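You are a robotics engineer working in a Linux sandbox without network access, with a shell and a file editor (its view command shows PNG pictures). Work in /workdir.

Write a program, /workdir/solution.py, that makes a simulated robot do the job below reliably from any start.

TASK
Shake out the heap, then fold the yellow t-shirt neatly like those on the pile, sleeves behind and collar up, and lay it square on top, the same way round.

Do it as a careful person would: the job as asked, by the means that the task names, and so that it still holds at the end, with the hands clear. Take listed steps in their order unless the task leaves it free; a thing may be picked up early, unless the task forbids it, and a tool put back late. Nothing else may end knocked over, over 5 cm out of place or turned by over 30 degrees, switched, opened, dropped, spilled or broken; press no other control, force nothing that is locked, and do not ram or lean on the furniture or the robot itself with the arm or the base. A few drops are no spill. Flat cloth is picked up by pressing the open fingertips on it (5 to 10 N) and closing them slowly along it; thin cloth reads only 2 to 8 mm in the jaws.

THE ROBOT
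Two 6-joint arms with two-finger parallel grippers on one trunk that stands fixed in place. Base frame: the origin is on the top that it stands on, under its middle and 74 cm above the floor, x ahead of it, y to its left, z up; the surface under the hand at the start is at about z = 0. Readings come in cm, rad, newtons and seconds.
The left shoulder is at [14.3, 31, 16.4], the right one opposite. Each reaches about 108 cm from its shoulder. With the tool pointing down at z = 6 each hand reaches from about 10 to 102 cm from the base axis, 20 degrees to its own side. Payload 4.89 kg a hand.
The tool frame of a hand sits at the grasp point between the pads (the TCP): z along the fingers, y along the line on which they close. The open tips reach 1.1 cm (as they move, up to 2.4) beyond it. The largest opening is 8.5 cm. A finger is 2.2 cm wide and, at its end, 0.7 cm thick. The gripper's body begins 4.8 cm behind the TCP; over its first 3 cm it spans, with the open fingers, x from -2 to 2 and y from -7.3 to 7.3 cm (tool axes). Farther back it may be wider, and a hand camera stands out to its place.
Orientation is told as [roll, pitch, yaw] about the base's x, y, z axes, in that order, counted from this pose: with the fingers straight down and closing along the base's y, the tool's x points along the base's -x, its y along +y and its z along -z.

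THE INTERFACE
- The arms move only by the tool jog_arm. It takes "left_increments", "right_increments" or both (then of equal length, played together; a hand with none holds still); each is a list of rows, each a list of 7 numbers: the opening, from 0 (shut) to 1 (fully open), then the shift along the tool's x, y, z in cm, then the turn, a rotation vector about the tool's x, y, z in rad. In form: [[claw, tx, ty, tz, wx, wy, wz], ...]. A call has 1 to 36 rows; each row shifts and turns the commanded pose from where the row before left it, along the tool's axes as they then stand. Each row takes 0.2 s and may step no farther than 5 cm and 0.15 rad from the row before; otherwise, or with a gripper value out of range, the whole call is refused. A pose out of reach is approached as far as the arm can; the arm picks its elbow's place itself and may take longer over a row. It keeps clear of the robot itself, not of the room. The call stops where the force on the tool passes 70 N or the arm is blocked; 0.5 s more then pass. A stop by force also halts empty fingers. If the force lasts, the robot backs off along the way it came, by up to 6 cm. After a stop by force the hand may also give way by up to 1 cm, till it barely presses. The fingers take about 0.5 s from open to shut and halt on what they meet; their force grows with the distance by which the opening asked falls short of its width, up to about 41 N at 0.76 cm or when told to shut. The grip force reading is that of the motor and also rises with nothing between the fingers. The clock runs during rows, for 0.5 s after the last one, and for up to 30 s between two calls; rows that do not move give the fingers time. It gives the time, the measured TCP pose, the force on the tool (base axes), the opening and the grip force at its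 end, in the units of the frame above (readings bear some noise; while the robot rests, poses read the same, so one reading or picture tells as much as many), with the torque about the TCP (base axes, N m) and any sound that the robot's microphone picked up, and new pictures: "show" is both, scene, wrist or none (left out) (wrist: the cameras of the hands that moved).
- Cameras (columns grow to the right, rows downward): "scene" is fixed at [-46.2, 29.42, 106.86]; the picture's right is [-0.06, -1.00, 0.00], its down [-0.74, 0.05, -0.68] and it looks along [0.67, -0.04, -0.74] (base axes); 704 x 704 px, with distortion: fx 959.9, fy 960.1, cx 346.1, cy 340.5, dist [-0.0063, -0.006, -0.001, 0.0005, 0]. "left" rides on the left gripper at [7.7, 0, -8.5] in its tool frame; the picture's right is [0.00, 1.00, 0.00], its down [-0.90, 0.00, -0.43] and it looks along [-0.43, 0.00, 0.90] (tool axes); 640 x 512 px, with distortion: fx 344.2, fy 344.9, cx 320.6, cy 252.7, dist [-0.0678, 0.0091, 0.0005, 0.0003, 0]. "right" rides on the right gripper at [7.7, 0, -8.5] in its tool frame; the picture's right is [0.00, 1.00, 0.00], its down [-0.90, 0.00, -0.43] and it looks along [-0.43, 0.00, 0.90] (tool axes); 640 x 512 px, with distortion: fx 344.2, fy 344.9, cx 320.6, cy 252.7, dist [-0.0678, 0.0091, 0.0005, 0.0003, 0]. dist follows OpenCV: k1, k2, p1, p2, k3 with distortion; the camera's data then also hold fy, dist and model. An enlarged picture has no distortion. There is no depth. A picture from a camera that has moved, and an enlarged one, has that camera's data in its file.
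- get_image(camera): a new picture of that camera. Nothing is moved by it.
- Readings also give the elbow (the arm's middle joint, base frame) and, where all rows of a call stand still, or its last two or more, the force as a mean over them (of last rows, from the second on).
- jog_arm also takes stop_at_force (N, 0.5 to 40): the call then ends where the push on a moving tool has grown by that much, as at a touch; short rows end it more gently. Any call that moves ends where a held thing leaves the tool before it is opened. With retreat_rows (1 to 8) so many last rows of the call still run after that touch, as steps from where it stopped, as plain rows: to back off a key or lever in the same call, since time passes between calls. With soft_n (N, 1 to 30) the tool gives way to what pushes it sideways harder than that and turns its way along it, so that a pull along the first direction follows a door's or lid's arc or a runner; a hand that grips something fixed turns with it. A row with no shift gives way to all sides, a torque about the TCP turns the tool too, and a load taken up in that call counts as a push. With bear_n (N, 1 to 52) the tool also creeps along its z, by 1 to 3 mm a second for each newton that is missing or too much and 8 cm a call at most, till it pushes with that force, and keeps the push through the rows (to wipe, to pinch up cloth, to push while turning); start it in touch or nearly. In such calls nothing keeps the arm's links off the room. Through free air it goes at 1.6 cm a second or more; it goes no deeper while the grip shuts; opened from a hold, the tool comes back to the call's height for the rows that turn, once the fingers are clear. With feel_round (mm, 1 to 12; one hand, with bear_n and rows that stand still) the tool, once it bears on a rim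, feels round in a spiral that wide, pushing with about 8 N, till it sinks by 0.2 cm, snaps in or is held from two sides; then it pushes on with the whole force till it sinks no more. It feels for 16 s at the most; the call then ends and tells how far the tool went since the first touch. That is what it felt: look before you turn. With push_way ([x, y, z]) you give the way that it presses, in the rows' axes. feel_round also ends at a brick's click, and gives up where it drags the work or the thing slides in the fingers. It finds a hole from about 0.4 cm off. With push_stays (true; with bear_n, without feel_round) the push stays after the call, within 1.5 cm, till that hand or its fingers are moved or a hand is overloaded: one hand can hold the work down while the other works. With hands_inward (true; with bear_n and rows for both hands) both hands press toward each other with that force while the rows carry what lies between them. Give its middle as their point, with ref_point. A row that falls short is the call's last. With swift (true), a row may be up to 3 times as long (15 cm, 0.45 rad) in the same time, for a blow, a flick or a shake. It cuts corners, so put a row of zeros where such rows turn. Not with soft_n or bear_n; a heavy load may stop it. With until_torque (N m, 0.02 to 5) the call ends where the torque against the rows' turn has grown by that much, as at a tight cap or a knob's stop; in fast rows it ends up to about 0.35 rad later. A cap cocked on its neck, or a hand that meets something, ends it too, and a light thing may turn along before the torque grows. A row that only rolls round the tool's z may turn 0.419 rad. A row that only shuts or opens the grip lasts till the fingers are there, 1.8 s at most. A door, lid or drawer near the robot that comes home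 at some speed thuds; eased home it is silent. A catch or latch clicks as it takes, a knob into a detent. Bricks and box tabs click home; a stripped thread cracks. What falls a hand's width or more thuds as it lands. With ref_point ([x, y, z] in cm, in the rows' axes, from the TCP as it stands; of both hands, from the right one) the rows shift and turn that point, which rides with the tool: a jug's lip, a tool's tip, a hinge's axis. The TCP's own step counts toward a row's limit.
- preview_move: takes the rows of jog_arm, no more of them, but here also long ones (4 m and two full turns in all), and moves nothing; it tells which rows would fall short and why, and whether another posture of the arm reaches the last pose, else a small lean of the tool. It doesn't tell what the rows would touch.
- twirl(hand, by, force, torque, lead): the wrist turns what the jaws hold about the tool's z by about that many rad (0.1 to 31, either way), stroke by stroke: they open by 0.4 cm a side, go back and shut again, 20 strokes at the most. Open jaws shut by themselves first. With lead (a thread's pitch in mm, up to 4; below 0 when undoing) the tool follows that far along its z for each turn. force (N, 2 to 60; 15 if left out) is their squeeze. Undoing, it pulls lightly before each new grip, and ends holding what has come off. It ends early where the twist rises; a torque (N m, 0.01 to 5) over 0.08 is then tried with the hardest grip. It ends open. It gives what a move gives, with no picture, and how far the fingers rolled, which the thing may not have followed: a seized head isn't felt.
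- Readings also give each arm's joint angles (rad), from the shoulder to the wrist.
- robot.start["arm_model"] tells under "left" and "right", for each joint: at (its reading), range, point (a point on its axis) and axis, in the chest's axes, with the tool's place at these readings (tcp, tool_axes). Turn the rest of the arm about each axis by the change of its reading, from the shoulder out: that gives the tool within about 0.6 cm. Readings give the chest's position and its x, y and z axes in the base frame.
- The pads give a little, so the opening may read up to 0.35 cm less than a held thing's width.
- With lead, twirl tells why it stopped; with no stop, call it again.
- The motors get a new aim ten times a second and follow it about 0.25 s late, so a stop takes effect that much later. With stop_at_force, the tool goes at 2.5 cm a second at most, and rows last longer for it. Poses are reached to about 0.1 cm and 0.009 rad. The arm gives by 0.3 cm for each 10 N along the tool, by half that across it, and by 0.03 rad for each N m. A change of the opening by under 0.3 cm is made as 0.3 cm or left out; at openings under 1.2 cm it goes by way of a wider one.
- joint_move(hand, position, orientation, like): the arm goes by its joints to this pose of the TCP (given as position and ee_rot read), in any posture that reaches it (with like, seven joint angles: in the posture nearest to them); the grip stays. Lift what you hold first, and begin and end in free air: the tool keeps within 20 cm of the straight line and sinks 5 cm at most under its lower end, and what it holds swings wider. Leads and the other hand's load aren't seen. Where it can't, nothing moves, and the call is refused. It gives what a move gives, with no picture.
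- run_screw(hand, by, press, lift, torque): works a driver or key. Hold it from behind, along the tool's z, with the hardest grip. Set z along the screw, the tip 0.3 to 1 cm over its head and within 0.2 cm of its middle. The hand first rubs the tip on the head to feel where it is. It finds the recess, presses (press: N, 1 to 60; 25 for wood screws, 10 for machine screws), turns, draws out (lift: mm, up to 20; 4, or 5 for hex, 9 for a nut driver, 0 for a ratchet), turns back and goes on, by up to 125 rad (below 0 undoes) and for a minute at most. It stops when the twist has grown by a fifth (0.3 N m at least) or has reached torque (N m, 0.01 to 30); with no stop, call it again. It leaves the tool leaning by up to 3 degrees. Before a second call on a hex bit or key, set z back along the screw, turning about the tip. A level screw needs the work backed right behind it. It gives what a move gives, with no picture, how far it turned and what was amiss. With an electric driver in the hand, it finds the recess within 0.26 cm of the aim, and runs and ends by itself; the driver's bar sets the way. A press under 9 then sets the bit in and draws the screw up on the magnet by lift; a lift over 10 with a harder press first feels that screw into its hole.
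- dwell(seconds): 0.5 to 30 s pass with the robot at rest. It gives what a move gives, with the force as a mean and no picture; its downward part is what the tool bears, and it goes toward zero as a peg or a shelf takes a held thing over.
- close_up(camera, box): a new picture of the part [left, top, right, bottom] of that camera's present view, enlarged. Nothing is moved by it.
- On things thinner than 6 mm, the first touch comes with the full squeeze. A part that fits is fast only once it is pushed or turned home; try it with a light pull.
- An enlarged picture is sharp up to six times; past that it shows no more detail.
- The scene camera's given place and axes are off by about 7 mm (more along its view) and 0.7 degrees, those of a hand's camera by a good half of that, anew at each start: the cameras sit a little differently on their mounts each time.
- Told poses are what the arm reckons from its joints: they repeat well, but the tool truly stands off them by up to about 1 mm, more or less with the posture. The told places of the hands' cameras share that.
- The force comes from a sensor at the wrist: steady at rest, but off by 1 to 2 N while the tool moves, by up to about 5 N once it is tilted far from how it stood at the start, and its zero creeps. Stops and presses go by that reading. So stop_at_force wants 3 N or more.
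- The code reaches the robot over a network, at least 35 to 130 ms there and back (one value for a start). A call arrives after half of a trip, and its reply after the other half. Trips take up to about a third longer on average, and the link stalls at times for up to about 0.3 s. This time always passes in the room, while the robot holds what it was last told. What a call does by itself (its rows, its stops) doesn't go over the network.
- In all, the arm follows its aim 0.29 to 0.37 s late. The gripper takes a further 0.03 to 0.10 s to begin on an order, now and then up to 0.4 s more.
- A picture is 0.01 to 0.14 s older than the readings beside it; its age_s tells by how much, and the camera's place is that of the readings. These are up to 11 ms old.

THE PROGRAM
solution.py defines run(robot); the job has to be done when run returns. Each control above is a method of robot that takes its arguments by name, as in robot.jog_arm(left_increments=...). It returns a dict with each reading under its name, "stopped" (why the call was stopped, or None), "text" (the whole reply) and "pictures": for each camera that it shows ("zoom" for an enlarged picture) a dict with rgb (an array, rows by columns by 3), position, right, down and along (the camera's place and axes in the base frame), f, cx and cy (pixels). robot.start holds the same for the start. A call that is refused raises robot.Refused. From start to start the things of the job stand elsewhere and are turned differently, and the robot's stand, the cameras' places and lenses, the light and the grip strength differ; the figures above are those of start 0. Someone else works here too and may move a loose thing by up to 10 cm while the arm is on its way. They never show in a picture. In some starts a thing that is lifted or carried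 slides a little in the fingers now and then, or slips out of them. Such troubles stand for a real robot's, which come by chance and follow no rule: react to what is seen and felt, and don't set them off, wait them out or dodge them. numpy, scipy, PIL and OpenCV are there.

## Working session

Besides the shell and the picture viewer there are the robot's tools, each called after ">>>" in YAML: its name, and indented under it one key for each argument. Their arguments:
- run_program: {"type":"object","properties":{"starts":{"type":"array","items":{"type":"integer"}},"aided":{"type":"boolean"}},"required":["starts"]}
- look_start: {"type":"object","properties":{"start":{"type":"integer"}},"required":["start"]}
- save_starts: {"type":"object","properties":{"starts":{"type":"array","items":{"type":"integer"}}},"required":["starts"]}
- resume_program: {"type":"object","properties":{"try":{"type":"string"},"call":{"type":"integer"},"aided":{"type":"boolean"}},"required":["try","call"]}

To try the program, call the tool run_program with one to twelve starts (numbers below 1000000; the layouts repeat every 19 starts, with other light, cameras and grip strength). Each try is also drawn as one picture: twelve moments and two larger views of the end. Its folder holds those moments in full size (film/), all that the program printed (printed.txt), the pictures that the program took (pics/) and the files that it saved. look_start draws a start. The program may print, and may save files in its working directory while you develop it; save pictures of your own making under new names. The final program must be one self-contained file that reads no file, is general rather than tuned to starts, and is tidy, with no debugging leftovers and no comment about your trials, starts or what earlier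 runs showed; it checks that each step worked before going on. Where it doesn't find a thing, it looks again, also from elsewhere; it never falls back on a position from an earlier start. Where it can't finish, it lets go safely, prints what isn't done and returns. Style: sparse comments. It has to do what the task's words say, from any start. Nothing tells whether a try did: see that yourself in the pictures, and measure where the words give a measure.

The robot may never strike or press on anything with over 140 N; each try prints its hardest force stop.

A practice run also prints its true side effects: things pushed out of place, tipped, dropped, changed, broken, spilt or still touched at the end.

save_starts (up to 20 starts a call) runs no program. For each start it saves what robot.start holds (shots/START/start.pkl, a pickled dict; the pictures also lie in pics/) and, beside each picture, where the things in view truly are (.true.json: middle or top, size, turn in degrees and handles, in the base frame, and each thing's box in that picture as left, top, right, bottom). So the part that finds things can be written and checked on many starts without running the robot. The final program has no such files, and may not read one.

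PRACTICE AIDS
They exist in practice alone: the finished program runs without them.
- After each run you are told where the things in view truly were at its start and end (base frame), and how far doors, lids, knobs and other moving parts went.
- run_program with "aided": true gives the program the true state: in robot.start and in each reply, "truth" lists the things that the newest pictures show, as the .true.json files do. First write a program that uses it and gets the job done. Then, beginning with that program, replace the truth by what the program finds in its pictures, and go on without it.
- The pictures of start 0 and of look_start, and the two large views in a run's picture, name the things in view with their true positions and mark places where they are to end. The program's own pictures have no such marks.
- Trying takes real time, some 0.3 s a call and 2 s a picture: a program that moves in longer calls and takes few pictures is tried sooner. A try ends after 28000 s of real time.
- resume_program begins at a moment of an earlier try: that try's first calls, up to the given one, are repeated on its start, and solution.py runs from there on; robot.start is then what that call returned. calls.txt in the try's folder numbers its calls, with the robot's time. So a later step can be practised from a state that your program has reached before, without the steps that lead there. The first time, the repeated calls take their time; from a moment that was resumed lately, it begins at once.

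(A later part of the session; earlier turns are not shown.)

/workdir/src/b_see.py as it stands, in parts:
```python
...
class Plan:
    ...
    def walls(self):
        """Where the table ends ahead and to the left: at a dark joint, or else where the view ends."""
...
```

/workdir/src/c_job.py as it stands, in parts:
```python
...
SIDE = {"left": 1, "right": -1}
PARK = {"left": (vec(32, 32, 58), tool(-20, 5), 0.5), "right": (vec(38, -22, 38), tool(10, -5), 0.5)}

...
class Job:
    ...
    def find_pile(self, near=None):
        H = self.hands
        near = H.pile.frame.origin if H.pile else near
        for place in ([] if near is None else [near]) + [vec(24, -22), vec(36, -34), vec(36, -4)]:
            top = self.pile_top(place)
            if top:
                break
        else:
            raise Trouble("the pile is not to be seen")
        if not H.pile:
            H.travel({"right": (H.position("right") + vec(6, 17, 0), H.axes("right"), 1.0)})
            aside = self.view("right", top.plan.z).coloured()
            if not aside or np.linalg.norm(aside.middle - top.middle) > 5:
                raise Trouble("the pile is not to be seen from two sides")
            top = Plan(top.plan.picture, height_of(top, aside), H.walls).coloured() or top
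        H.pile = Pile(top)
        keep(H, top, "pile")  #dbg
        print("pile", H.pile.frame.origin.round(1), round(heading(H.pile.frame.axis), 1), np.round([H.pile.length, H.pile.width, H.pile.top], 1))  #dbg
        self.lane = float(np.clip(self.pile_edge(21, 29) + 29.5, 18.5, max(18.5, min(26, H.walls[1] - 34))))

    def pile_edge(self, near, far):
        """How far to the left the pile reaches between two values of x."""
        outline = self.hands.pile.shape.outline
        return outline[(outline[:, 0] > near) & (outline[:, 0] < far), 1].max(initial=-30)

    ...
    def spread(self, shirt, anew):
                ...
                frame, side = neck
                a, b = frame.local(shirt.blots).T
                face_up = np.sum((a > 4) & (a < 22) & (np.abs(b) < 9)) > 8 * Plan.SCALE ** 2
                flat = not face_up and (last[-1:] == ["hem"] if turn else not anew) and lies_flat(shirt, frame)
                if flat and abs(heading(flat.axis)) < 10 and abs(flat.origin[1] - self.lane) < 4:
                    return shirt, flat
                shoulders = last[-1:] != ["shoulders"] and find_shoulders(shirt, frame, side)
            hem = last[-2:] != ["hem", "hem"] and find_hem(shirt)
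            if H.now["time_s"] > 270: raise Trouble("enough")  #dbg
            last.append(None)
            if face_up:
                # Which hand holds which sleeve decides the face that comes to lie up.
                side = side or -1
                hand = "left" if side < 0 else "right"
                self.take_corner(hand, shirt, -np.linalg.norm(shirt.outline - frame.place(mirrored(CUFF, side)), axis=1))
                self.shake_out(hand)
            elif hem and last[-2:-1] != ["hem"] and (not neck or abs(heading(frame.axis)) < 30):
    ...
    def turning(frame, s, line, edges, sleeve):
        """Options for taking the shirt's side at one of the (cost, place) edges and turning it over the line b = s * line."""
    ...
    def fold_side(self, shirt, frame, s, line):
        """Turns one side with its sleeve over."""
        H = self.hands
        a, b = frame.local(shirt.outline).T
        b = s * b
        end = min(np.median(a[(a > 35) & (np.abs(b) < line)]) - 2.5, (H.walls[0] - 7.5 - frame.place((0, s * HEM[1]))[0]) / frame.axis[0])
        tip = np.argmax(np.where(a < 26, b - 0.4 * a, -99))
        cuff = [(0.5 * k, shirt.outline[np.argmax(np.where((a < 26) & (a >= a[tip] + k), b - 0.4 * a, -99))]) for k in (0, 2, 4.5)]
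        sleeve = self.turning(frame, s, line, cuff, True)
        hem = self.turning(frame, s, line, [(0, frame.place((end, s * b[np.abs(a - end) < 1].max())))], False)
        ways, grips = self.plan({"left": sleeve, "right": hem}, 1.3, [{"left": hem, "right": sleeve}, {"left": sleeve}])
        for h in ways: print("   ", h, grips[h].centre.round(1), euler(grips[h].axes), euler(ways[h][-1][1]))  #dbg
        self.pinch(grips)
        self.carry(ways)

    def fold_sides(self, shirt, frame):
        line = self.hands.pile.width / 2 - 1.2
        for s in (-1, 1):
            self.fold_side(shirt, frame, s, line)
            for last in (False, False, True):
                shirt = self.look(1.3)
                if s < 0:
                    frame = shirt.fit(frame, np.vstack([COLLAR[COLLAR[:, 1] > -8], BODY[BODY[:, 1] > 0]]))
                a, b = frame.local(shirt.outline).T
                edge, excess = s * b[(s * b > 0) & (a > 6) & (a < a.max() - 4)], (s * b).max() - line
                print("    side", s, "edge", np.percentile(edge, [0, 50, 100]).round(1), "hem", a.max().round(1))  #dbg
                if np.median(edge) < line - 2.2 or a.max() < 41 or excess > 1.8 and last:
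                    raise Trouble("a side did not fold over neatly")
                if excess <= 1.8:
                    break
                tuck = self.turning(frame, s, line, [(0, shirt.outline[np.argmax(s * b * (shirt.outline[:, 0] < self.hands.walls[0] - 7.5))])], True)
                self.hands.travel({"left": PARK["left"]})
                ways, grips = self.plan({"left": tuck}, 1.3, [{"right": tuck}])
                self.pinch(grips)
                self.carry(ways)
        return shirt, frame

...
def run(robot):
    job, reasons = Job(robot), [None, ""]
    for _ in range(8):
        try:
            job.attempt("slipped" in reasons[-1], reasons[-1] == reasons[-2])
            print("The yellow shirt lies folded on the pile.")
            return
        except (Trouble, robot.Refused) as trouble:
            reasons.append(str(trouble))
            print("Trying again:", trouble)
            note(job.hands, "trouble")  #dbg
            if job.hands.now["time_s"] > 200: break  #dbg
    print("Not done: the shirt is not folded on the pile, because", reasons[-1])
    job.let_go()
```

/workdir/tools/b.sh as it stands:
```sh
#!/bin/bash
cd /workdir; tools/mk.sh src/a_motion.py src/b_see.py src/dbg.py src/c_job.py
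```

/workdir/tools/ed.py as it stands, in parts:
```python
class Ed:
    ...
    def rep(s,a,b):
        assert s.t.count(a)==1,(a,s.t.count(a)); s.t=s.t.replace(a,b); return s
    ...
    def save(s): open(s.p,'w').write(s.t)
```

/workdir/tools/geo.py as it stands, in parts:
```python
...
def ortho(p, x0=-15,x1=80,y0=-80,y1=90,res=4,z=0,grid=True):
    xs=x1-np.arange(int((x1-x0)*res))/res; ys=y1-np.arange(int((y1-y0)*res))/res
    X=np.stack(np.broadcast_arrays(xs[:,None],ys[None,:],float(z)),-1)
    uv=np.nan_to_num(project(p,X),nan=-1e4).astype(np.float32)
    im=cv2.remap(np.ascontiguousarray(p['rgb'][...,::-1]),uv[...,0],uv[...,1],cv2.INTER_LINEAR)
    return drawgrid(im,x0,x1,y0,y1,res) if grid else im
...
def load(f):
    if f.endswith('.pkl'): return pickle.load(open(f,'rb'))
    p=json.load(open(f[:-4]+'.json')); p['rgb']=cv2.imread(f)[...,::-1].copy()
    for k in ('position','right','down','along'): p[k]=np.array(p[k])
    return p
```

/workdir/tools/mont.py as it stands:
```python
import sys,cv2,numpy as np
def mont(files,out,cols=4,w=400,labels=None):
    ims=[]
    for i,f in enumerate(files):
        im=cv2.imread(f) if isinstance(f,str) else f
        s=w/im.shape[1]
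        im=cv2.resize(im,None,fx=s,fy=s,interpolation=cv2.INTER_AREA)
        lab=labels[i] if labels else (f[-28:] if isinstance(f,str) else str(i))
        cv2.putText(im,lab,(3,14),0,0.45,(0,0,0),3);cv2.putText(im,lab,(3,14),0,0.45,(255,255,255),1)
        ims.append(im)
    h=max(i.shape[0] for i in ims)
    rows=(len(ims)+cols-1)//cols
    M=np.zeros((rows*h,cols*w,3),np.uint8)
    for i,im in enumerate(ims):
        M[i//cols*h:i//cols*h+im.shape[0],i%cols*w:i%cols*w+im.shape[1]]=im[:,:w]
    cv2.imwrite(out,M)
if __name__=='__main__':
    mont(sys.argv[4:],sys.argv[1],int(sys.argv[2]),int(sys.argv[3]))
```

View /workdir/view/m.png

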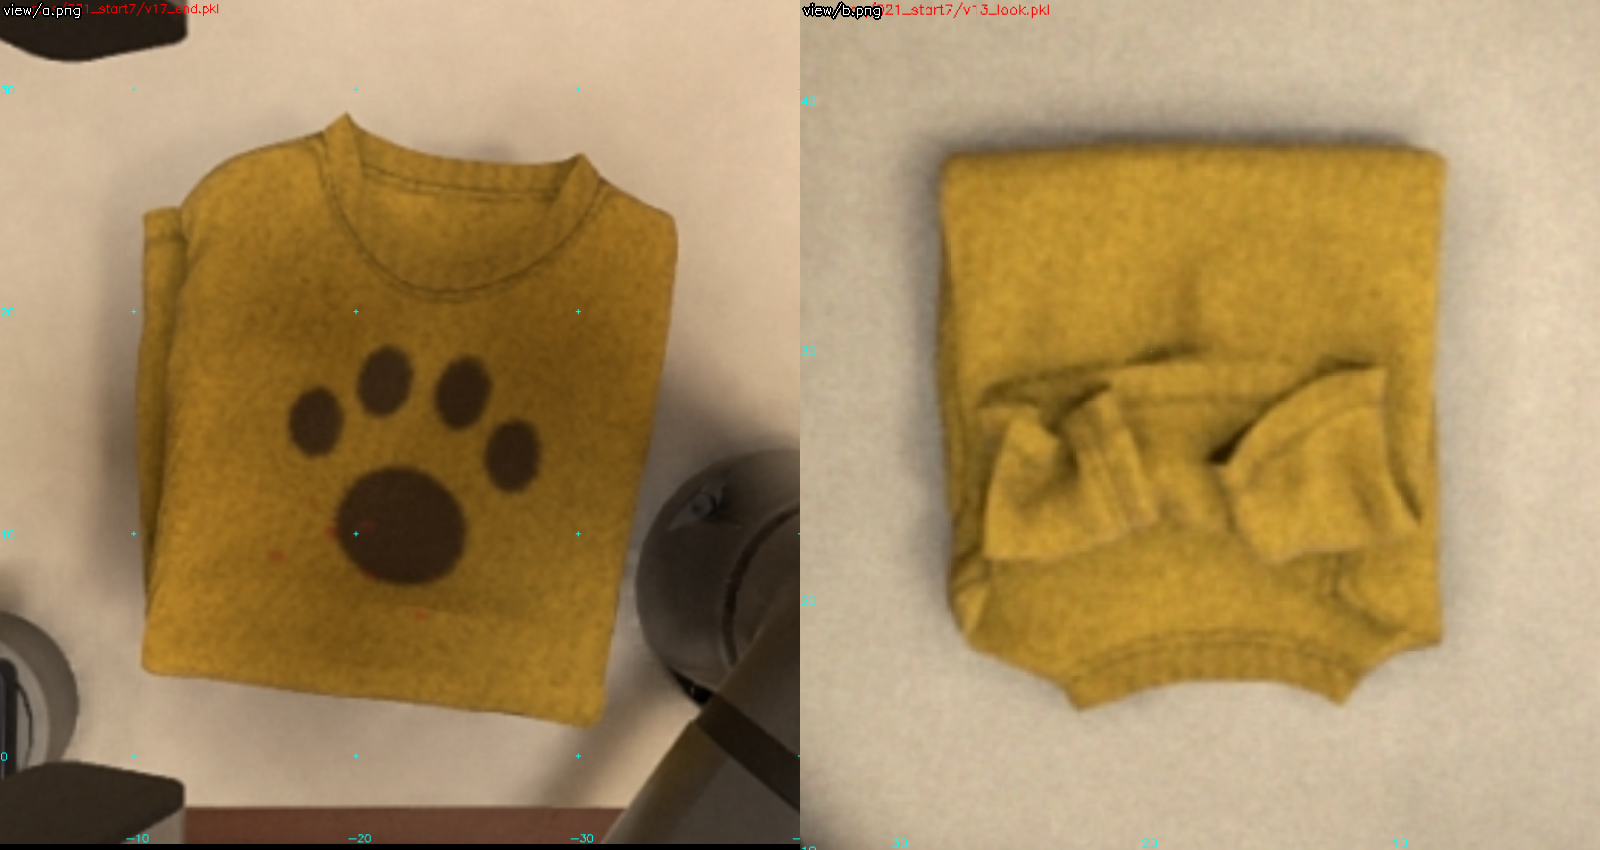

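View /workdir/view/n.png

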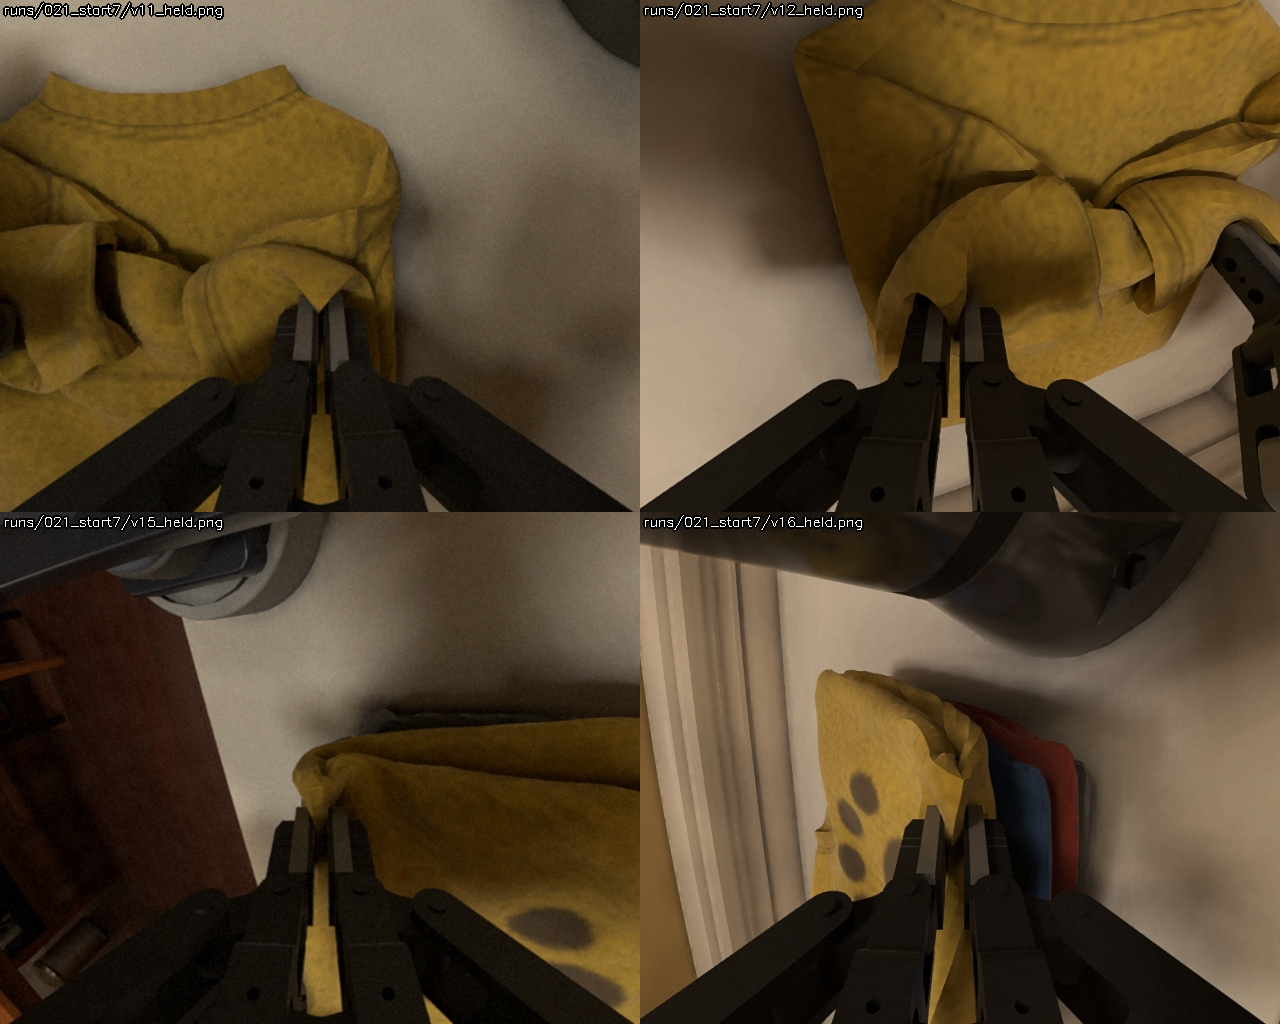

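```bash
cd /workdir && ls runs; for r in runs/*; do if grep -q "_end area" $r/printed.txt 2>/dev/null; then echo == $r; grep -B12 -A3 "_end area" $r/printed.txt | grep -E "truth H|edges|packet|pinched|^pile" | cut -c1-260; fi; done
```

```text
002_start14
003_start14
004_start14
005_start10
005_start12
005_start14
006_start1
006_start10
006_start11
006_start13
006_start14
006_start17
006_start6
006_start8
007_start14
008_start14
009_start14
010_start14
011_start14
012_start14
013_start14
014_start14
015_start14
016_start14
017_start14
018_start0
018_start11
018_start17
018_start18
018_start3
018_start6
019_start11
019_start14
019_start17
019_start2
019_start3
019_start7
020_start7
021_start7
== runs/018_start18
    truth H [[9.5, 22.1, 0.2], [13.7, 18.7, 4.8]] S [[26.4, 24.1, 0.9], [18.6, 16.9, 1.6]] N [14.3, 20.9, 0.2] open 0.22 top 5.8
    packet a [-3.4 19.5] b [-9.   8.3] hem-nose 25.7
    truth H [[9.5, 22.1, 0.2], [13.7, 18.7, 4.8]] S [[26.4, 24.1, 0.9], [18.6, 16.9, 1.6]] N [14.3, 20.9, 0.2] open 0.22 top 5.8
pile [ 25.4 -21.4] 23.7 [22.9 20.1  5. ]
[2440|198] pinched l[31.3, 27.5, 3.3] F[1.1, 2.3, 8.0] w0.29 r[30.6, 13.1, 3.5] F[2.4, -1.6, 8.8] w0.68
    truth H [[35.7, -10.3, 0.2], [41.9, -21.5, 3.0]] S [[37.5, -11.6, 14.5], [41.7, -19.7, 8.2]] N [42.9, -15.8, 3.9] open 0.08 top 27.4
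    truth H [[35.0, -10.4, 6.7], [38.2, -23.2, 7.4]] S [[23.7, -17.6, 7.5], [33.3, -23.6, 7.8]] N [36.0, -19.0, 7.2] open 0.27 top 10.5
    edges off (rear, right / front, left) [[-0.8, -0.9], [0.5, -0.7]] fill 0.94
== runs/019_start11
    truth H [[10.3, 19.9, 0.2], [11.3, 16.1, 1.5]] S [[24.1, 15.4, 2.0], [20.1, 12.4, 1.7]] N [15.1, 19.2, 0.2] open 0.23 top 6.1
    packet a [-3.5 19.6] b [-8.9  8.3] hem-nose 24.6
    truth H [[10.3, 19.9, 0.2], [11.3, 16.1, 1.5]] S [[24.1, 15.4, 2.0], [20.1, 12.4, 1.7]] N [15.1, 19.2, 0.2] open 0.23 top 6.1
pile [ 30.5 -27.8] -6.2 [23.7 21.2  6.5]
[2069|171] pinched l[32.3, 24.0, 3.4] F[-1.9, 0.1, 9.6] w0.4 r[31.1, 9.6, 3.4] F[0.8, -1.4, 9.4] w0.76
    truth H [[44.4, -24.9, 4.2], [45.0, -33.1, 5.2]] S [[45.4, -31.0, 15.0], [45.1, -34.1, 11.0]] N [49.6, -28.9, 4.2] open 0.09 top 28.7 box [[41.3, -36.8, 10.1], [46.1, -38.0, 14.5], [50.6, -21.3, 9.6], [43.0, -20.5, 7.8]]
    truth H [[41.5, -25.8, 6.7], [39.0, -34.1, 6.9]] S [[30.9, -30.3, 7.6], [33.9, -34.1, 7.8]] N [42.1, -29.8, 6.4] open 0.26 top 10.6 box [[17.7, -35.6, 8.4], [38.4, -39.0, 7.7], [41.5, -20.4, 6.4], [21.7, -16.7, 9.0]]
    edges off (rear, right / front, left) [[-0.8, 0.8], [-0.5, -0.5]] fill 0.93
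== runs/019_start2
    truth H [[17.0, 25.0, 4.1], [16.2, 23.2, 4.6]] S [[22.4, 24.1, 2.1], [27.8, 31.3, 2.6]] N [15.0, 25.1, 0.2] open 0.23 top 5.9
    packet a [ 0.4 21.2] b [-10.2   9.6] hem-nose 24.9
    truth H [[17.0, 25.0, 4.1], [16.2, 23.2, 4.6]] S [[22.4, 24.1, 2.1], [27.8, 31.3, 2.6]] N [15.0, 25.1, 0.2] open 0.23 top 5.9
pile [ 22.  -14.2] -27.1 [23.6 21.2  6.4]
[1847|176] pinched l[32.8, 30.5, 3.4] F[2.4, 1.1, 8.6] w0.49 r[31.8, 16.2, 3.3] F[-0.1, -1.5, 9.1] w0.49
    truth H [[38.8, -14.9, 3.3], [32.1, -26.8, 4.8]] S [[35.4, -22.0, 10.5], [39.9, -12.4, 14.8]] N [40.5, -21.5, 4.4] open 0.11 top 28.4 box [[27.2, -26.2, 6.6], [36.5, -30.0, 7.3], [45.5, -14.7, 7.4], [40.2, -11.2, 10.9]]
    truth H [[35.8, -11.9, 7.7], [26.9, -26.0, 6.8]] S [[26.1, -17.5, 6.8], [27.5, -5.8, 8.4]] N [33.3, -18.3, 6.4] open 0.29 top 10.3 box [[7.5, -18.4, 7.4], [25.5, -27.6, 7.6], [36.3, -9.0, 7.5], [16.6, -1.1, 7.4]]
    edges off (rear, right / front, left) [[-0.3, -0.6], [0.3, 0.7]] fill 0.89
== runs/019_start7
    truth H [[12.1, 19.3, 1.2], [18.3, 13.9, 5.9]] S [[23.3, 16.8, 1.1], [20.7, 15.7, 1.7]] N [14.0, 18.2, 0.2] open 0.22 top 6.8
    packet a [-0.9 21.5] b [-7.5  8.7] hem-nose 24.1
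    truth H [[12.1, 19.3, 1.2], [18.3, 13.9, 5.9]] S [[23.3, 16.8, 1.1], [20.7, 15.7, 1.7]] N [14.0, 18.2, 0.2] open 0.22 top 6.8
pile [ 14.6 -21.7] -7.5 [23.7 21.4  6.3]
[3133|294] pinched l[33.4, 25.0, 3.2] F[-1.3, 0.6, 8.8] w0.24 r[32.2, 10.6, 3.5] F[1.6, -1.2, 9.1] w0.77
    truth H [[30.1, -19.1, 3.9], [27.6, -28.6, 5.2]] S [[30.2, -26.5, 14.4], [28.0, -27.3, 12.7]] N [30.8, -27.7, 4.7] open 0.08 top 28.4 box [[22.5, -31.0, 7.0], [29.2, -32.7, 16.0], [32.1, -15.5, 22.0], [27.0, -15.1, 9.8]]
    truth H [[25.9, -17.4, 6.4], [24.0, -27.9, 7.7]] S [[16.2, -24.1, 8.2], [17.5, -26.4, 7.1]] N [25.6, -26.6, 6.7] open 0.26 top 10.0 box [[2.2, -28.7, 7.7], [23.4, -33.6, 7.8], [27.8, -16.6, 6.0], [5.0, -11.5, 8.0]]
    edges off (rear, right / front, left) [[0.3, -0.3], [0.7, -1.1]] fill 0.84
== runs/021_start7
    truth H [[27.7, 22.6, 4.6], [25.7, 17.8, 5.3]] S [[27.5, 13.8, 1.3], [23.7, 17.0, 2.5]] N [15.4, 17.8, 0.2] open 0.26 top 5.9
    packet a [ 0.9 23.1] b [-9.3  9.8] hem-nose [np.float64(23.9), np.float64(24.7)] inset 3.8253045027227444
    truth H [[27.7, 22.6, 4.6], [25.7, 17.8, 5.3]] S [[27.5, 13.8, 1.3], [23.7, 17.0, 2.5]] N [15.4, 17.8, 0.2] open 0.26 top 5.9
pile [ 14.7 -21.7] -7.5 [23.6 21.2  6.4]
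[619|182] pinched l[35.2, 25.9, 3.5] F[2.2, -0.8, 8.6] w0.48 r[35.3, 11.5, 3.4] F[3.4, -0.5, 9.6] w0.68
    truth H [[29.1, -16.2, 5.3], [26.7, -30.7, 5.6]] S [[28.9, -29.9, 15.6], [28.6, -25.6, 11.5]] N [30.4, -25.8, 3.3] open 0.09 top 29.1 box [[23.3, -33.1, 6.6], [29.2, -34.8, 12.0], [33.3, -14.6, 19.1], [26.4, -13.4, 6.6]]
    truth H [[24.7, -13.2, 6.7], [23.7, -33.1, 6.4]] S [[15.2, -28.6, 7.8], [18.8, -23.4, 7.3]] N [27.2, -24.7, 6.1] open 0.32 top 10.1 box [[1.6, -30.4, 9.2], [24.4, -34.6, 6.7], [24.3, -10.2, 6.9], [4.1, -10.5, 8.1]]
    edges off (rear, right / front, left) [[-0.3, -0.8], [1.3, 1.3]] fill 0.91
```

```bash
cd /workdir && cat > tools/ends.py <<'EOF'
import sys, glob, pickle; sys.path.insert(0,'/workdir/tools')
from geo import *
import re
from mont import mont
ims=[]; labs=[]
for r in sys.argv[1:]:
    fs=sorted(glob.glob(r+'/v*_end.pkl'))
    if not fs: continue
    txt=open(r+'/printed.txt').read()
    m=re.findall(r'^pile \[ *([-\d.]+) +([-\d.]+) *\] ([-\d.]+)',txt,re.M)[-1]; cx,cy,ang=map(float,m)
    for f in fs[-1:]:
        res=18
        im=ortho(load(f),cx-18,cx+18,cy-18,cy+18,res,7.6,grid=False).astype(np.float32)
        im=np.clip(im*(215/max(np.percentile(im,97),1)),0,255).astype(np.uint8)
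        c=im.shape[0]/2
        im=cv2.warpAffine(im,cv2.getRotationMatrix2D((c,c),-ang,1),im.shape[:2])
        for d,col in ((0,(255,0,255)),(1.5,(0,160,0))):
            cv2.rectangle(im,(int(c-(10.75+d)*res),int(c-(12.2+d-0.3)*res)),(int(c+(10.75+d)*res),int(c+(12.2+d-0.3)*res)),col,1)
        ims.append(im); labs.append(r)
mont(ims,'/workdir/view/ends.png',min(3,len(ims)),600,labs)
EOF
python3 tools/ends.py runs/018_start18 runs/019_start11 runs/019_start2 runs/019_start7 runs/021_start7
```

```text
(no output)
```

View /workdir/view/ends.png

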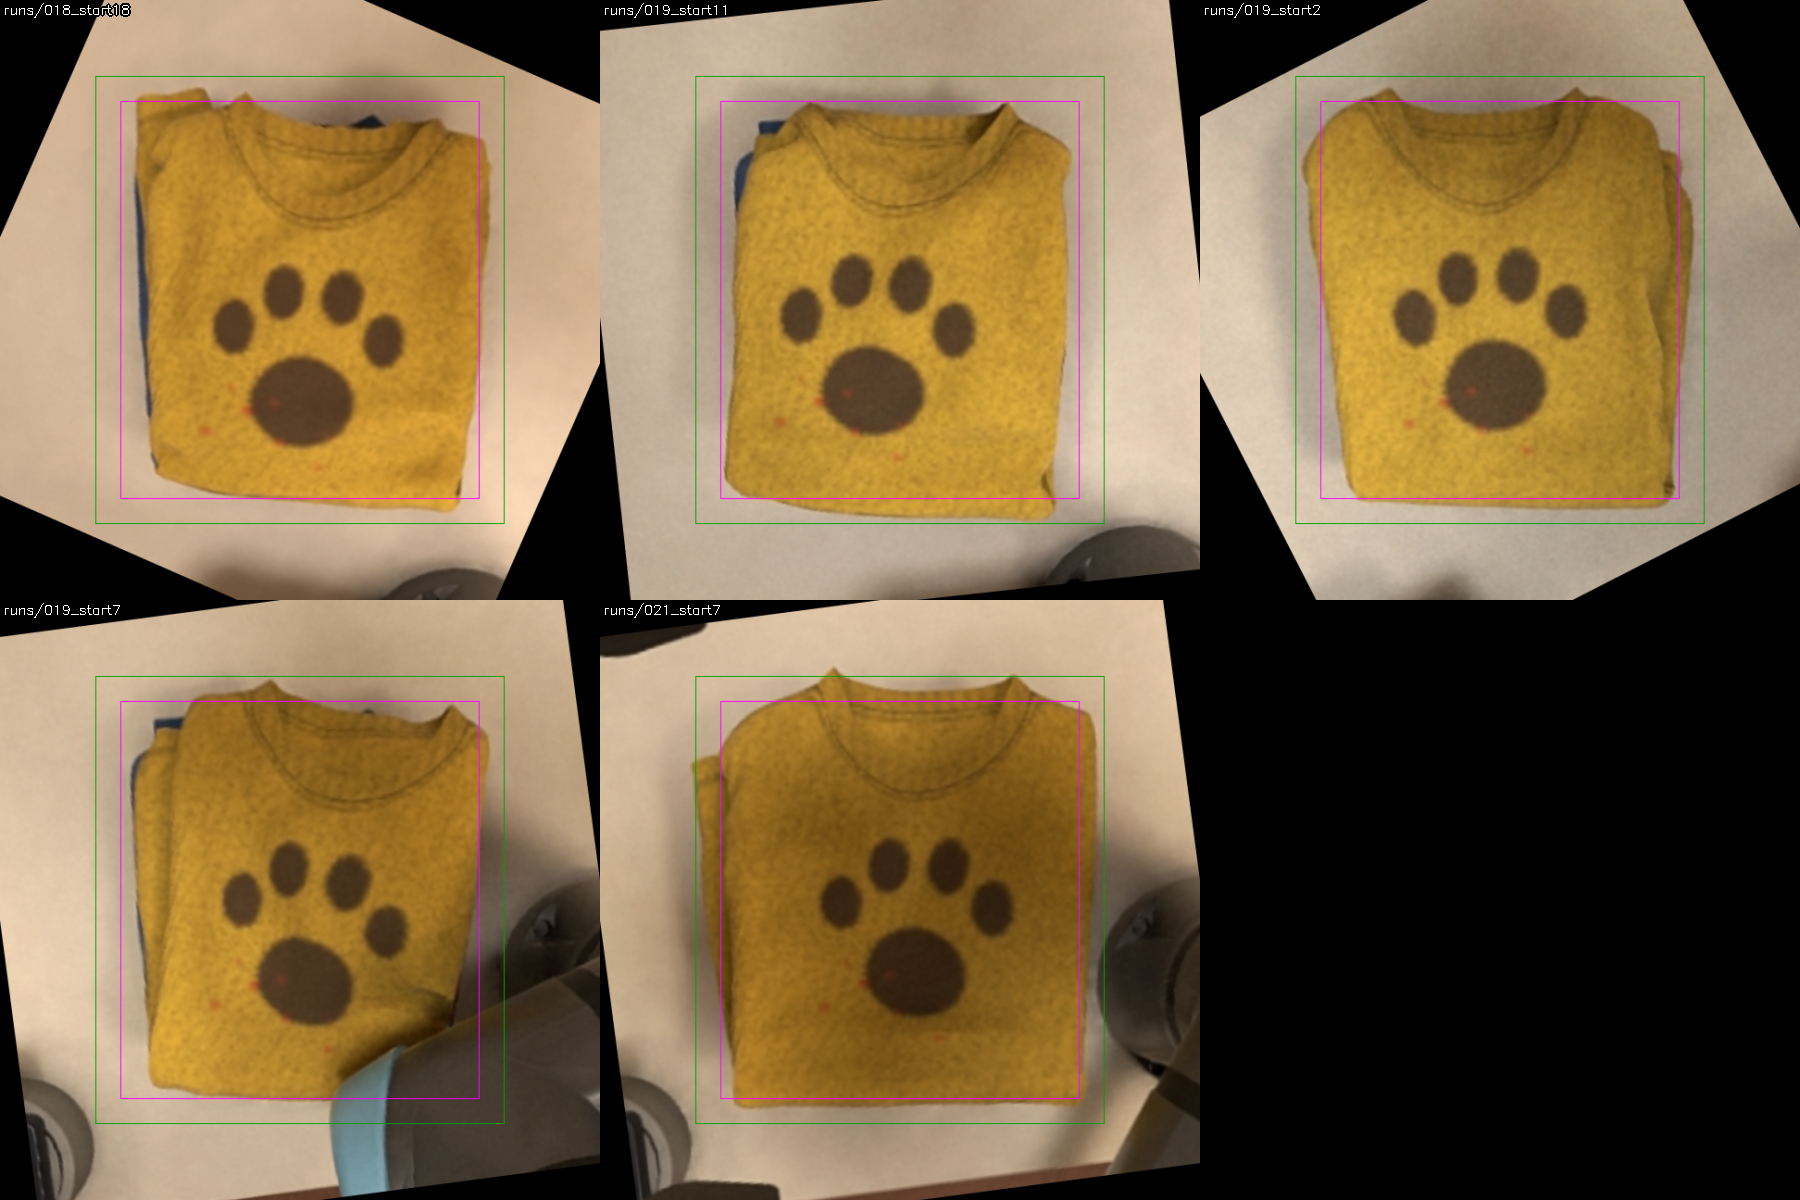

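```bash
cd /workdir && cat tools/ed.py && cat tools/lg.sh && python3 - <<'EOF'
import sys; sys.path.insert(0,'tools')
from ed import Ed
e=Ed('src/c_job.py')
e.rep("""        hem = self.turning(frame, s, line, [(0,""","""        hem = self.turning(frame, s, line - TAPER, [(0,""")
e.rep("line = self.hands.pile.width / 2 - 1.2","line = self.hands.pile.width / 2 - 1.4")
e.rep("if np.median(edge) < line - 2.2 or","if np.median(edge) < line - 2.5 or")
e.rep("""PARK = {""","""TAPER = 1.0  # the hem half is folded narrower, so that it stays hidden under the front
PARK = {""")
e.rep("self.pile_edge(21, 29) + 29.5, 18.5","self.pile_edge(21, 29) + 28.5, 18.5")
e.rep("""    job, reasons = Job(robot), [None, ""]
""","""    job, reasons = Job(robot), [None, ""]
    global TAPER; TAPER = (0.8, 1.8)[int(robot.start["right_position"][0] * 100) % 2]; print("taper", TAPER)  #dbg
""")
e.rep("""if H.now["time_s"] > 270: raise""","""if H.now["time_s"] > 300: raise""")
e.rep("""if job.hands.now["time_s"] > 200: break""","""if job.hands.now["time_s"] > 240: break""")
e.save()
EOF
tools/b.sh && python3 tools/dry.py -q 18 1 3 8 2>&1 | tail -30
```

```text
class Ed:
    def __init__(s,p): s.p='/workdir/src/'+p; s.t=open(s.p).read()
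    def rep(s,a,b):
        assert s.t.count(a)==1,(a,s.t.count(a)); s.t=s.t.replace(a,b); return s
    def between(s,a,b,new):
        assert s.t.count(a)==1,(a,s.t.count(a))
        i=s.t.index(a); j=s.t.index(b,i) if b else len(s.t); s.t=s.t[:i]+new+s.t[j:]; return s
    def save(s): open(s.p,'w').write(s.t)
#!/bin/bash
for d in "$@"; do echo "== $d"; grep -v "choose\|truth\|^left_\|^right_\|^left $\|^right\|^rig\|^left$\|  v[0-9][0-9]_pile\|_heap" runs/$d/printed.txt | sed 's/np.float64//g; s/array//g; s/ F\[/F[/g; s/, /,/g' | cut -c1-${W:-150}; done
@0 survey pile [ 25.6 -21. ] 23.9 [25.2 22.3  7. ]
@75 lay_by_hem   tight -0.0 (0.0, 'left', 'joint/reach', 0)
@107 fold_side     choose: room 0.6 cost 3.7
@133 stack pile [ 25.6 -21. ] 23.8 [25.2 22.4  7. ]
@152 check_stack The yellow shirt lies folded on the pile.
@152 check_stack lane 21.5 time 157 cpu 9
===== 1
@0 survey walls [64.  65.3]
@0 survey pile [ 18.  -17.6] 7.8 [25.2 22.4  7. ]
@95 fold_side     choose: room 0.7 cost 4.3
@95 fold_side   tight 0.7 (0.7, 'left', 'joint/reach', 0)
@134 stack pile [ 18.  -17.6] 8.1 [25.2 22.4  7. ]
@153 check_stack The yellow shirt lies folded on the pile.
@153 check_stack lane 23.8 time 156 cpu 8
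===== 3
@0 survey walls [64.  65.3]
@0 survey pile [ 28.7 -20.3] -23.0 [25.3 22.5  6.7]
@97 fold_side     choose: room 0.8 cost 4.2
@97 fold_side   tight 0.8 (0.8, 'left', 'joint/reach', 0)
@136 stack pile [ 28.6 -20.3] -23.2 [25.3 22.5  6.7]
@156 check_stack The yellow shirt lies folded on the pile.
@156 check_stack lane 23.7 time 159 cpu 6
===== 8
@0 survey walls [64.  65.3]
@0 survey pile [ 22.1 -19.1] 15.1 [25.2 22.4  6.9]
@97 fold_side     choose: room 0.9 cost 4.0
@97 fold_side   tight 0.9 (0.9, 'left', 'joint/reach', 0)
@136 stack pile [ 22.2 -19.1] 15.1 [25.2 22.4  6.9]
@155 check_stack The yellow shirt lies folded on the pile.
@155 check_stack lane 23.2 time 159 cpu 7Traceback (most recent call last):
  File "<stdin>", line 3, in <module>
  File "/workdir/tools/ed.py", line 2, in __init__
    def __init__(s,p): s.p='/workdir/src/'+p; s.t=open(s.p).read()
                                                  ~~~~^^^^^
FileNotFoundError: [Errno 2] No such file or directory: '/workdir/src/src/c_job.py'
```

```bash
cd /workdir && python3 - <<'EOF'
import sys; sys.path.insert(0,'tools')
from ed import Ed
e=Ed('c_job.py')
e.rep("""        hem = self.turning(frame, s, line, [(0,""","""        hem = self.turning(frame, s, line - TAPER, [(0,""")
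e.rep("line = self.hands.pile.width / 2 - 1.2","line = self.hands.pile.width / 2 - 1.4")
e.rep("if np.median(edge) < line - 2.2 or","if np.median(edge) < line - 2.5 or")
e.rep("""PARK = {""","""TAPER = 1.0  # the hem half is folded narrower, so that it stays hidden under the front
PARK = {""")
e.rep("""    job, reasons = Job(robot), [None, ""]
""","""    job, reasons = Job(robot), [None, ""]
    global TAPER; TAPER = (0.8, 1.8)[int(robot.start["right_position"][0] * 100) % 2]; print("taper", TAPER)  #dbg
""")
e.rep("""if H.now["time_s"] > 270: raise""","""if H.now["time_s"] > 300: raise""")
e.rep("""if job.hands.now["time_s"] > 200: break""","""if job.hands.now["time_s"] > 240: break""")
e.save()
EOF
tools/b.sh && cat tools/dry.py && python3 tools/dry.py 18 2>&1 | sed -n 1,60p | cut -c1-200
```

```text
"""dry.py starts... : runs solution.py on a kinematic stand-in with an idealised shirt."""
import sys,os,pickle,json,glob,time,io,contextlib,traceback; sys.path.insert(0,'/workdir/tools')
from fake import *
S=module(); os.makedirs('/tmp/fk',exist_ok=True); os.chdir('/tmp/fk'); S.keep=lambda *a:None; S.note=lambda *a:None
WALL={**{k:55.5 for k in (7,9,10,11,12,13,14,17,18)},**{k:65.3 for k in (1,3,4,5,6,8,15,16)},0:75,2:75}
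GUESS={5:((26,-28),-15),7:((15,-21.4),-7),9:((20,-28),-25)}
def layout(s):
    T={t['name']:t for f in glob.glob(f'/workdir/shots/{s}/pics/*.true.json') for t in json.load(open(f))['things']}
    b=T.get('folded blue t-shirt'); c,d=(b['centre'][:2],b['yaw']+90) if b else GUESS[s]
    return np.array(T['yellow t-shirt']['centre'][:2]),S.Frame(c,S.direction(d))
Y=(160,120,25); BW=float(os.environ.get('BW',21.5))
half=np.array([S.NAPE,(1.2,3),S.NECK,S.SHOULDER,S.CUFF,S.CUFF_END,S.ARMPIT,S.HEM-(2,0)]); full=np.vstack([half,half[::-1]*(1,-1)])
def one(s):
    heap,PF=layout(s); st=dict(cloth=[heap+9*S.direction(a) for a in range(0,360,20)],z=5,n=0)
    def draw(F):
        w=WALL[s]; out=[([(63.7,-90),(64.3,-90),(64.3,90),(63.7,90)],0,(100,90,80)),([(0,w-.3),(70,w-.3),(70,w+.3),(0,w+.3)],0,(100,90,80))]
        out.append((PF.place([(-12.2,-10.75),(10,-10.75),(12.2,-5.5),(11,0),(12.2,5.5),(10,10.75),(-12.2,10.75)]),6.2,(50,75,130)))
        out.append((PF.place([(11.5,0)+r*S.direction(a) for r,A in ((6,range(100,261,10)),(6.6,range(260,99,-10))) for a in A]),6.2,(40,60,104)))
        return out+[(st['cloth'],st['z'],Y)]
    F=Fake(S,s,draw); J=S.Job
    class T(J):
        def shake(self,hands,d):
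            J.shake(self,hands,d)
            if len(hands)==1: st['pending']=hands[0]
        def view(self,hand,z=0.6):
            h=st.pop('pending',None)
            if h:
                E=self.hands.position(h)[:2] if self.hands.claw[h]==0 else np.array([51,-16.]); st['n']+=1
                w=S.unit(np.array([2,-48.]) if E[1]>10 else np.array([-7,48.])); G=S.Frame(E,w)
                st['cloth']=G.place([(0,2),(10,9),(26,11),(27,0),(26,-11),(10,-9),(0,-2)] if st['n']==1 else [(0,1),(35,10),(50,-2),(35,-10),(0,-1)] if st['n']==2 else [(0,1),(25,10),(40,5),(53,7),(51,-8),(30,-10),(0,-1)]); st['z']=1
            return J.view(self,hand,z)
        def lay_across(self):
            J.lay_across(self); L,R=[(self.hands.position(h)+2.4*self.hands.axes(h)[:,2])[:2] for h in S.HANDS]
            G=S.Frame(L+(0,2),S.direction(S.heading(R-L)-S.heading(S.mirrored(S.HEM,-1)-S.CUFF))).moved(*-S.CUFF)
            st['cloth']=G.place(np.vstack([half[:5],[S.mirrored(S.HEM,-1)],half[6::-1]*(1,-1)]))
        def lay_by_shoulders(self,*a):
            r=J.lay_by_shoulders(self,*a); st['cloth']=S.Frame((11,self.lane),S.direction(4)).place(full); return r
        def lay_by_hem(self,*a):
            J.lay_by_hem(self,*a); st['G']=S.Frame((14.5,self.lane),S.direction(0)); ab=st['ab']=S.along(np.vstack([full,full[:1]]),.3); ab[ab[:,0]>44.9,0]=46.5; ab[:,1]=np.clip(ab[:,1],-BW,BW); st['cloth']=st['G'].place(ab)
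        def fold_side(self,sh,fr,s_,line):
            J.fold_side(self,sh,fr,s_,line); ab=st['ab']=S.along(st['ab'],.3); ab[:,1]=s_*np.minimum(s_*ab[:,1],9.5); st['cloth']=st['G'].place(ab)
        def look(self,z=.6):
            if z==2: st['ab'][:,0]=np.minimum(st['ab'][:,0],22.5); st['cloth']=st['G'].place(st['ab']); st['z']=2
            return J.look(self,z)
        def check_stack(self,*a):
            st['cloth']=PF.place([(-12,-10.5),(12,-10.5),(12,10.5),(-12,10.5)]); st['z']=8; return J.check_stack(self,*a)
    for name in 'survey take_heap pass_on lay_across lay_by_shoulders lay_by_hem fold_side fold_up stack check_stack'.split():
        def wrapd(f,name=name):
            def g(self,*a,**k): print(f'@{F.st["time_s"]:.0f} {name}'); return f(self,*a,**k)
            return g
        setattr(T,name,wrapd(getattr(T,name)))
    S.Job=T; t=time.time()
    try: S.run(F)
    except Exception: traceback.print_exc(file=sys.stdout)
    finally: S.Job=J
    print('lane',round(st['G'].origin[1],1) if 'G' in st else None,'time',round(F.st['time_s']),'cpu',round(time.time()-t))
quiet='-q' in sys.argv
for s in [int(a) for a in sys.argv[1:] if a!='-q']:
    print('=====',s); buf=io.StringIO()
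    with contextlib.redirect_stdout(buf): one(s)
    at=''
    for l in buf.getvalue().splitlines():
        if not quiet: print(l); continue
        if l.startswith('@'): at=l; continue
        if 'choose' in l and float(l.split()[2])>0.9 and float(l.split()[4])<6: continue
        if l.startswith('    ') and 'choose' not in l and 'File' not in l: continue
        print(at,l)
===== 18
taper 1.8
@0 survey
walls [64.  55.5]
    choose: room 13.4 cost 0.0
pile [ 25.6 -21. ] 23.9 [25.2 22.3  7. ]
    pairs []
@3 take_heap
    choose: room 2.0 cost 0.0
@8 pass_on
    choose: room 7.7 cost 0.1
    length 25.8
@25 pass_on
    choose: room 5.7 cost 0.3
    length 47.1
@42 lay_across
    choose: room 1.8 cost 0.5
    neck fits [0.1, 0.39, 0.11]
@56 lay_by_shoulders
    choose: room 4.5 cost 0.0
    neck fits [0.09, 0.11, 0.11]
@75 lay_by_hem
    choose: room 1.8 cost 1.7
  tight -0.0 (0.0, 'left', 'joint/reach', 0)
    neck fits [0.1, 0.83, 0.85]
    flat? sides 0.20 hem [46.8 46.9] sleeves -21.8 21.6 [14.4 21.6] -0.2
@94 fold_side
    choose: room 1.2 cost 3.8
    left [24.9  0.9] [ 0.  0. -0.] [ 0.  0. -0.]
    right [56.5  5.2] [  0. -27.  40.] [-26.  -2.  47.]
    side -1 edge [9.2 9.3 9.5] hem 46.3
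@107 fold_side
    choose: room 1.7 cost 3.4
    left [27.2 41.8] [ 0. 15. -0.] [36. 12.  9.]
    right [56.5 37.5] [  0. -27.  20.] [ 40. -33.  -1.]
    side 1 edge [9.3 9.4 9.6] hem 46.3
@120 fold_up
    choose: room 2.0 cost 3.6
    choose: room 2.3 cost 1.3
    packet a [ 0.  22.4] b [-9.5  9.5] hem-nose [np.float64(23.7), np.float64(23.7)] inset 2.661617938664264
@133 stack
    choose: room 8.3 cost 0.0
pile [ 25.6 -21. ] 23.8 [25.2 22.4  7. ]
    choose: room 2.1 cost 2.3
    place [array([-10., -15., -65.]), array([ 49.,  12., 119.])]
@152 check_stack
    choose: room 6.3 cost 0.0
    edges off (rear, right / front, left) [[0.8, 0.7], [-0.7, -0.9]] fill 1.01
The yellow shirt lies folded on the pile.
lane 21.5 time 157 cpu 9
```

```bash
cd /workdir && python3 - <<'EOF'
import sys; sys.path.insert(0,'tools')
from ed import Ed
e=Ed('c_job.py')
e.rep("min(26, H.walls[1] - 34)","min(26, H.walls[1] - 35.5)")
e.save()
EOF
tools/b.sh && python3 tools/dry.py -q 18 17 14 0 2>&1 | cut -c1-200
```

```text
===== 18
 taper 1.8
@0 survey walls [64.  55.5]
@0 survey pile [ 25.6 -21. ] 23.9 [25.2 22.3  7. ]
@133 stack pile [ 25.6 -21. ] 23.8 [25.2 22.4  7. ]
@152 check_stack The yellow shirt lies folded on the pile.
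@152 check_stack lane 20.0 time 157 cpu 9
===== 17
 taper 1.8
@0 survey walls [64.  55.5]
@0 survey pile [ 15.6 -21.4] -9.0 [25.2 22.4  7. ]
@133 stack pile [ 15.7 -21.4] -9.1 [25.2 22.4  7. ]
@152 check_stack The yellow shirt lies folded on the pile.
@152 check_stack lane 18.5 time 156 cpu 10
===== 14
 taper 1.8
@0 survey walls [64.  55.5]
@0 survey pile [ 14.8 -19.7] -5.9 [25.4 22.6  6.6]
@133 stack pile [ 14.8 -19.7] -5.9 [25.4 22.6  6.6]
@152 check_stack The yellow shirt lies folded on the pile.
@152 check_stack lane 20.0 time 156 cpu 8
===== 0
 taper 1.8
@0 survey walls [64.  75.2]
@0 survey pile [ 22.8 -15.4] 31.0 [25.4 22.6  6.5]
@137 stack pile [ 22.9 -15.4] 31.0 [25.4 22.6  6.5]
@156 check_stack The yellow shirt lies folded on the pile.
@156 check_stack lane 26.0 time 160 cpu 9
```

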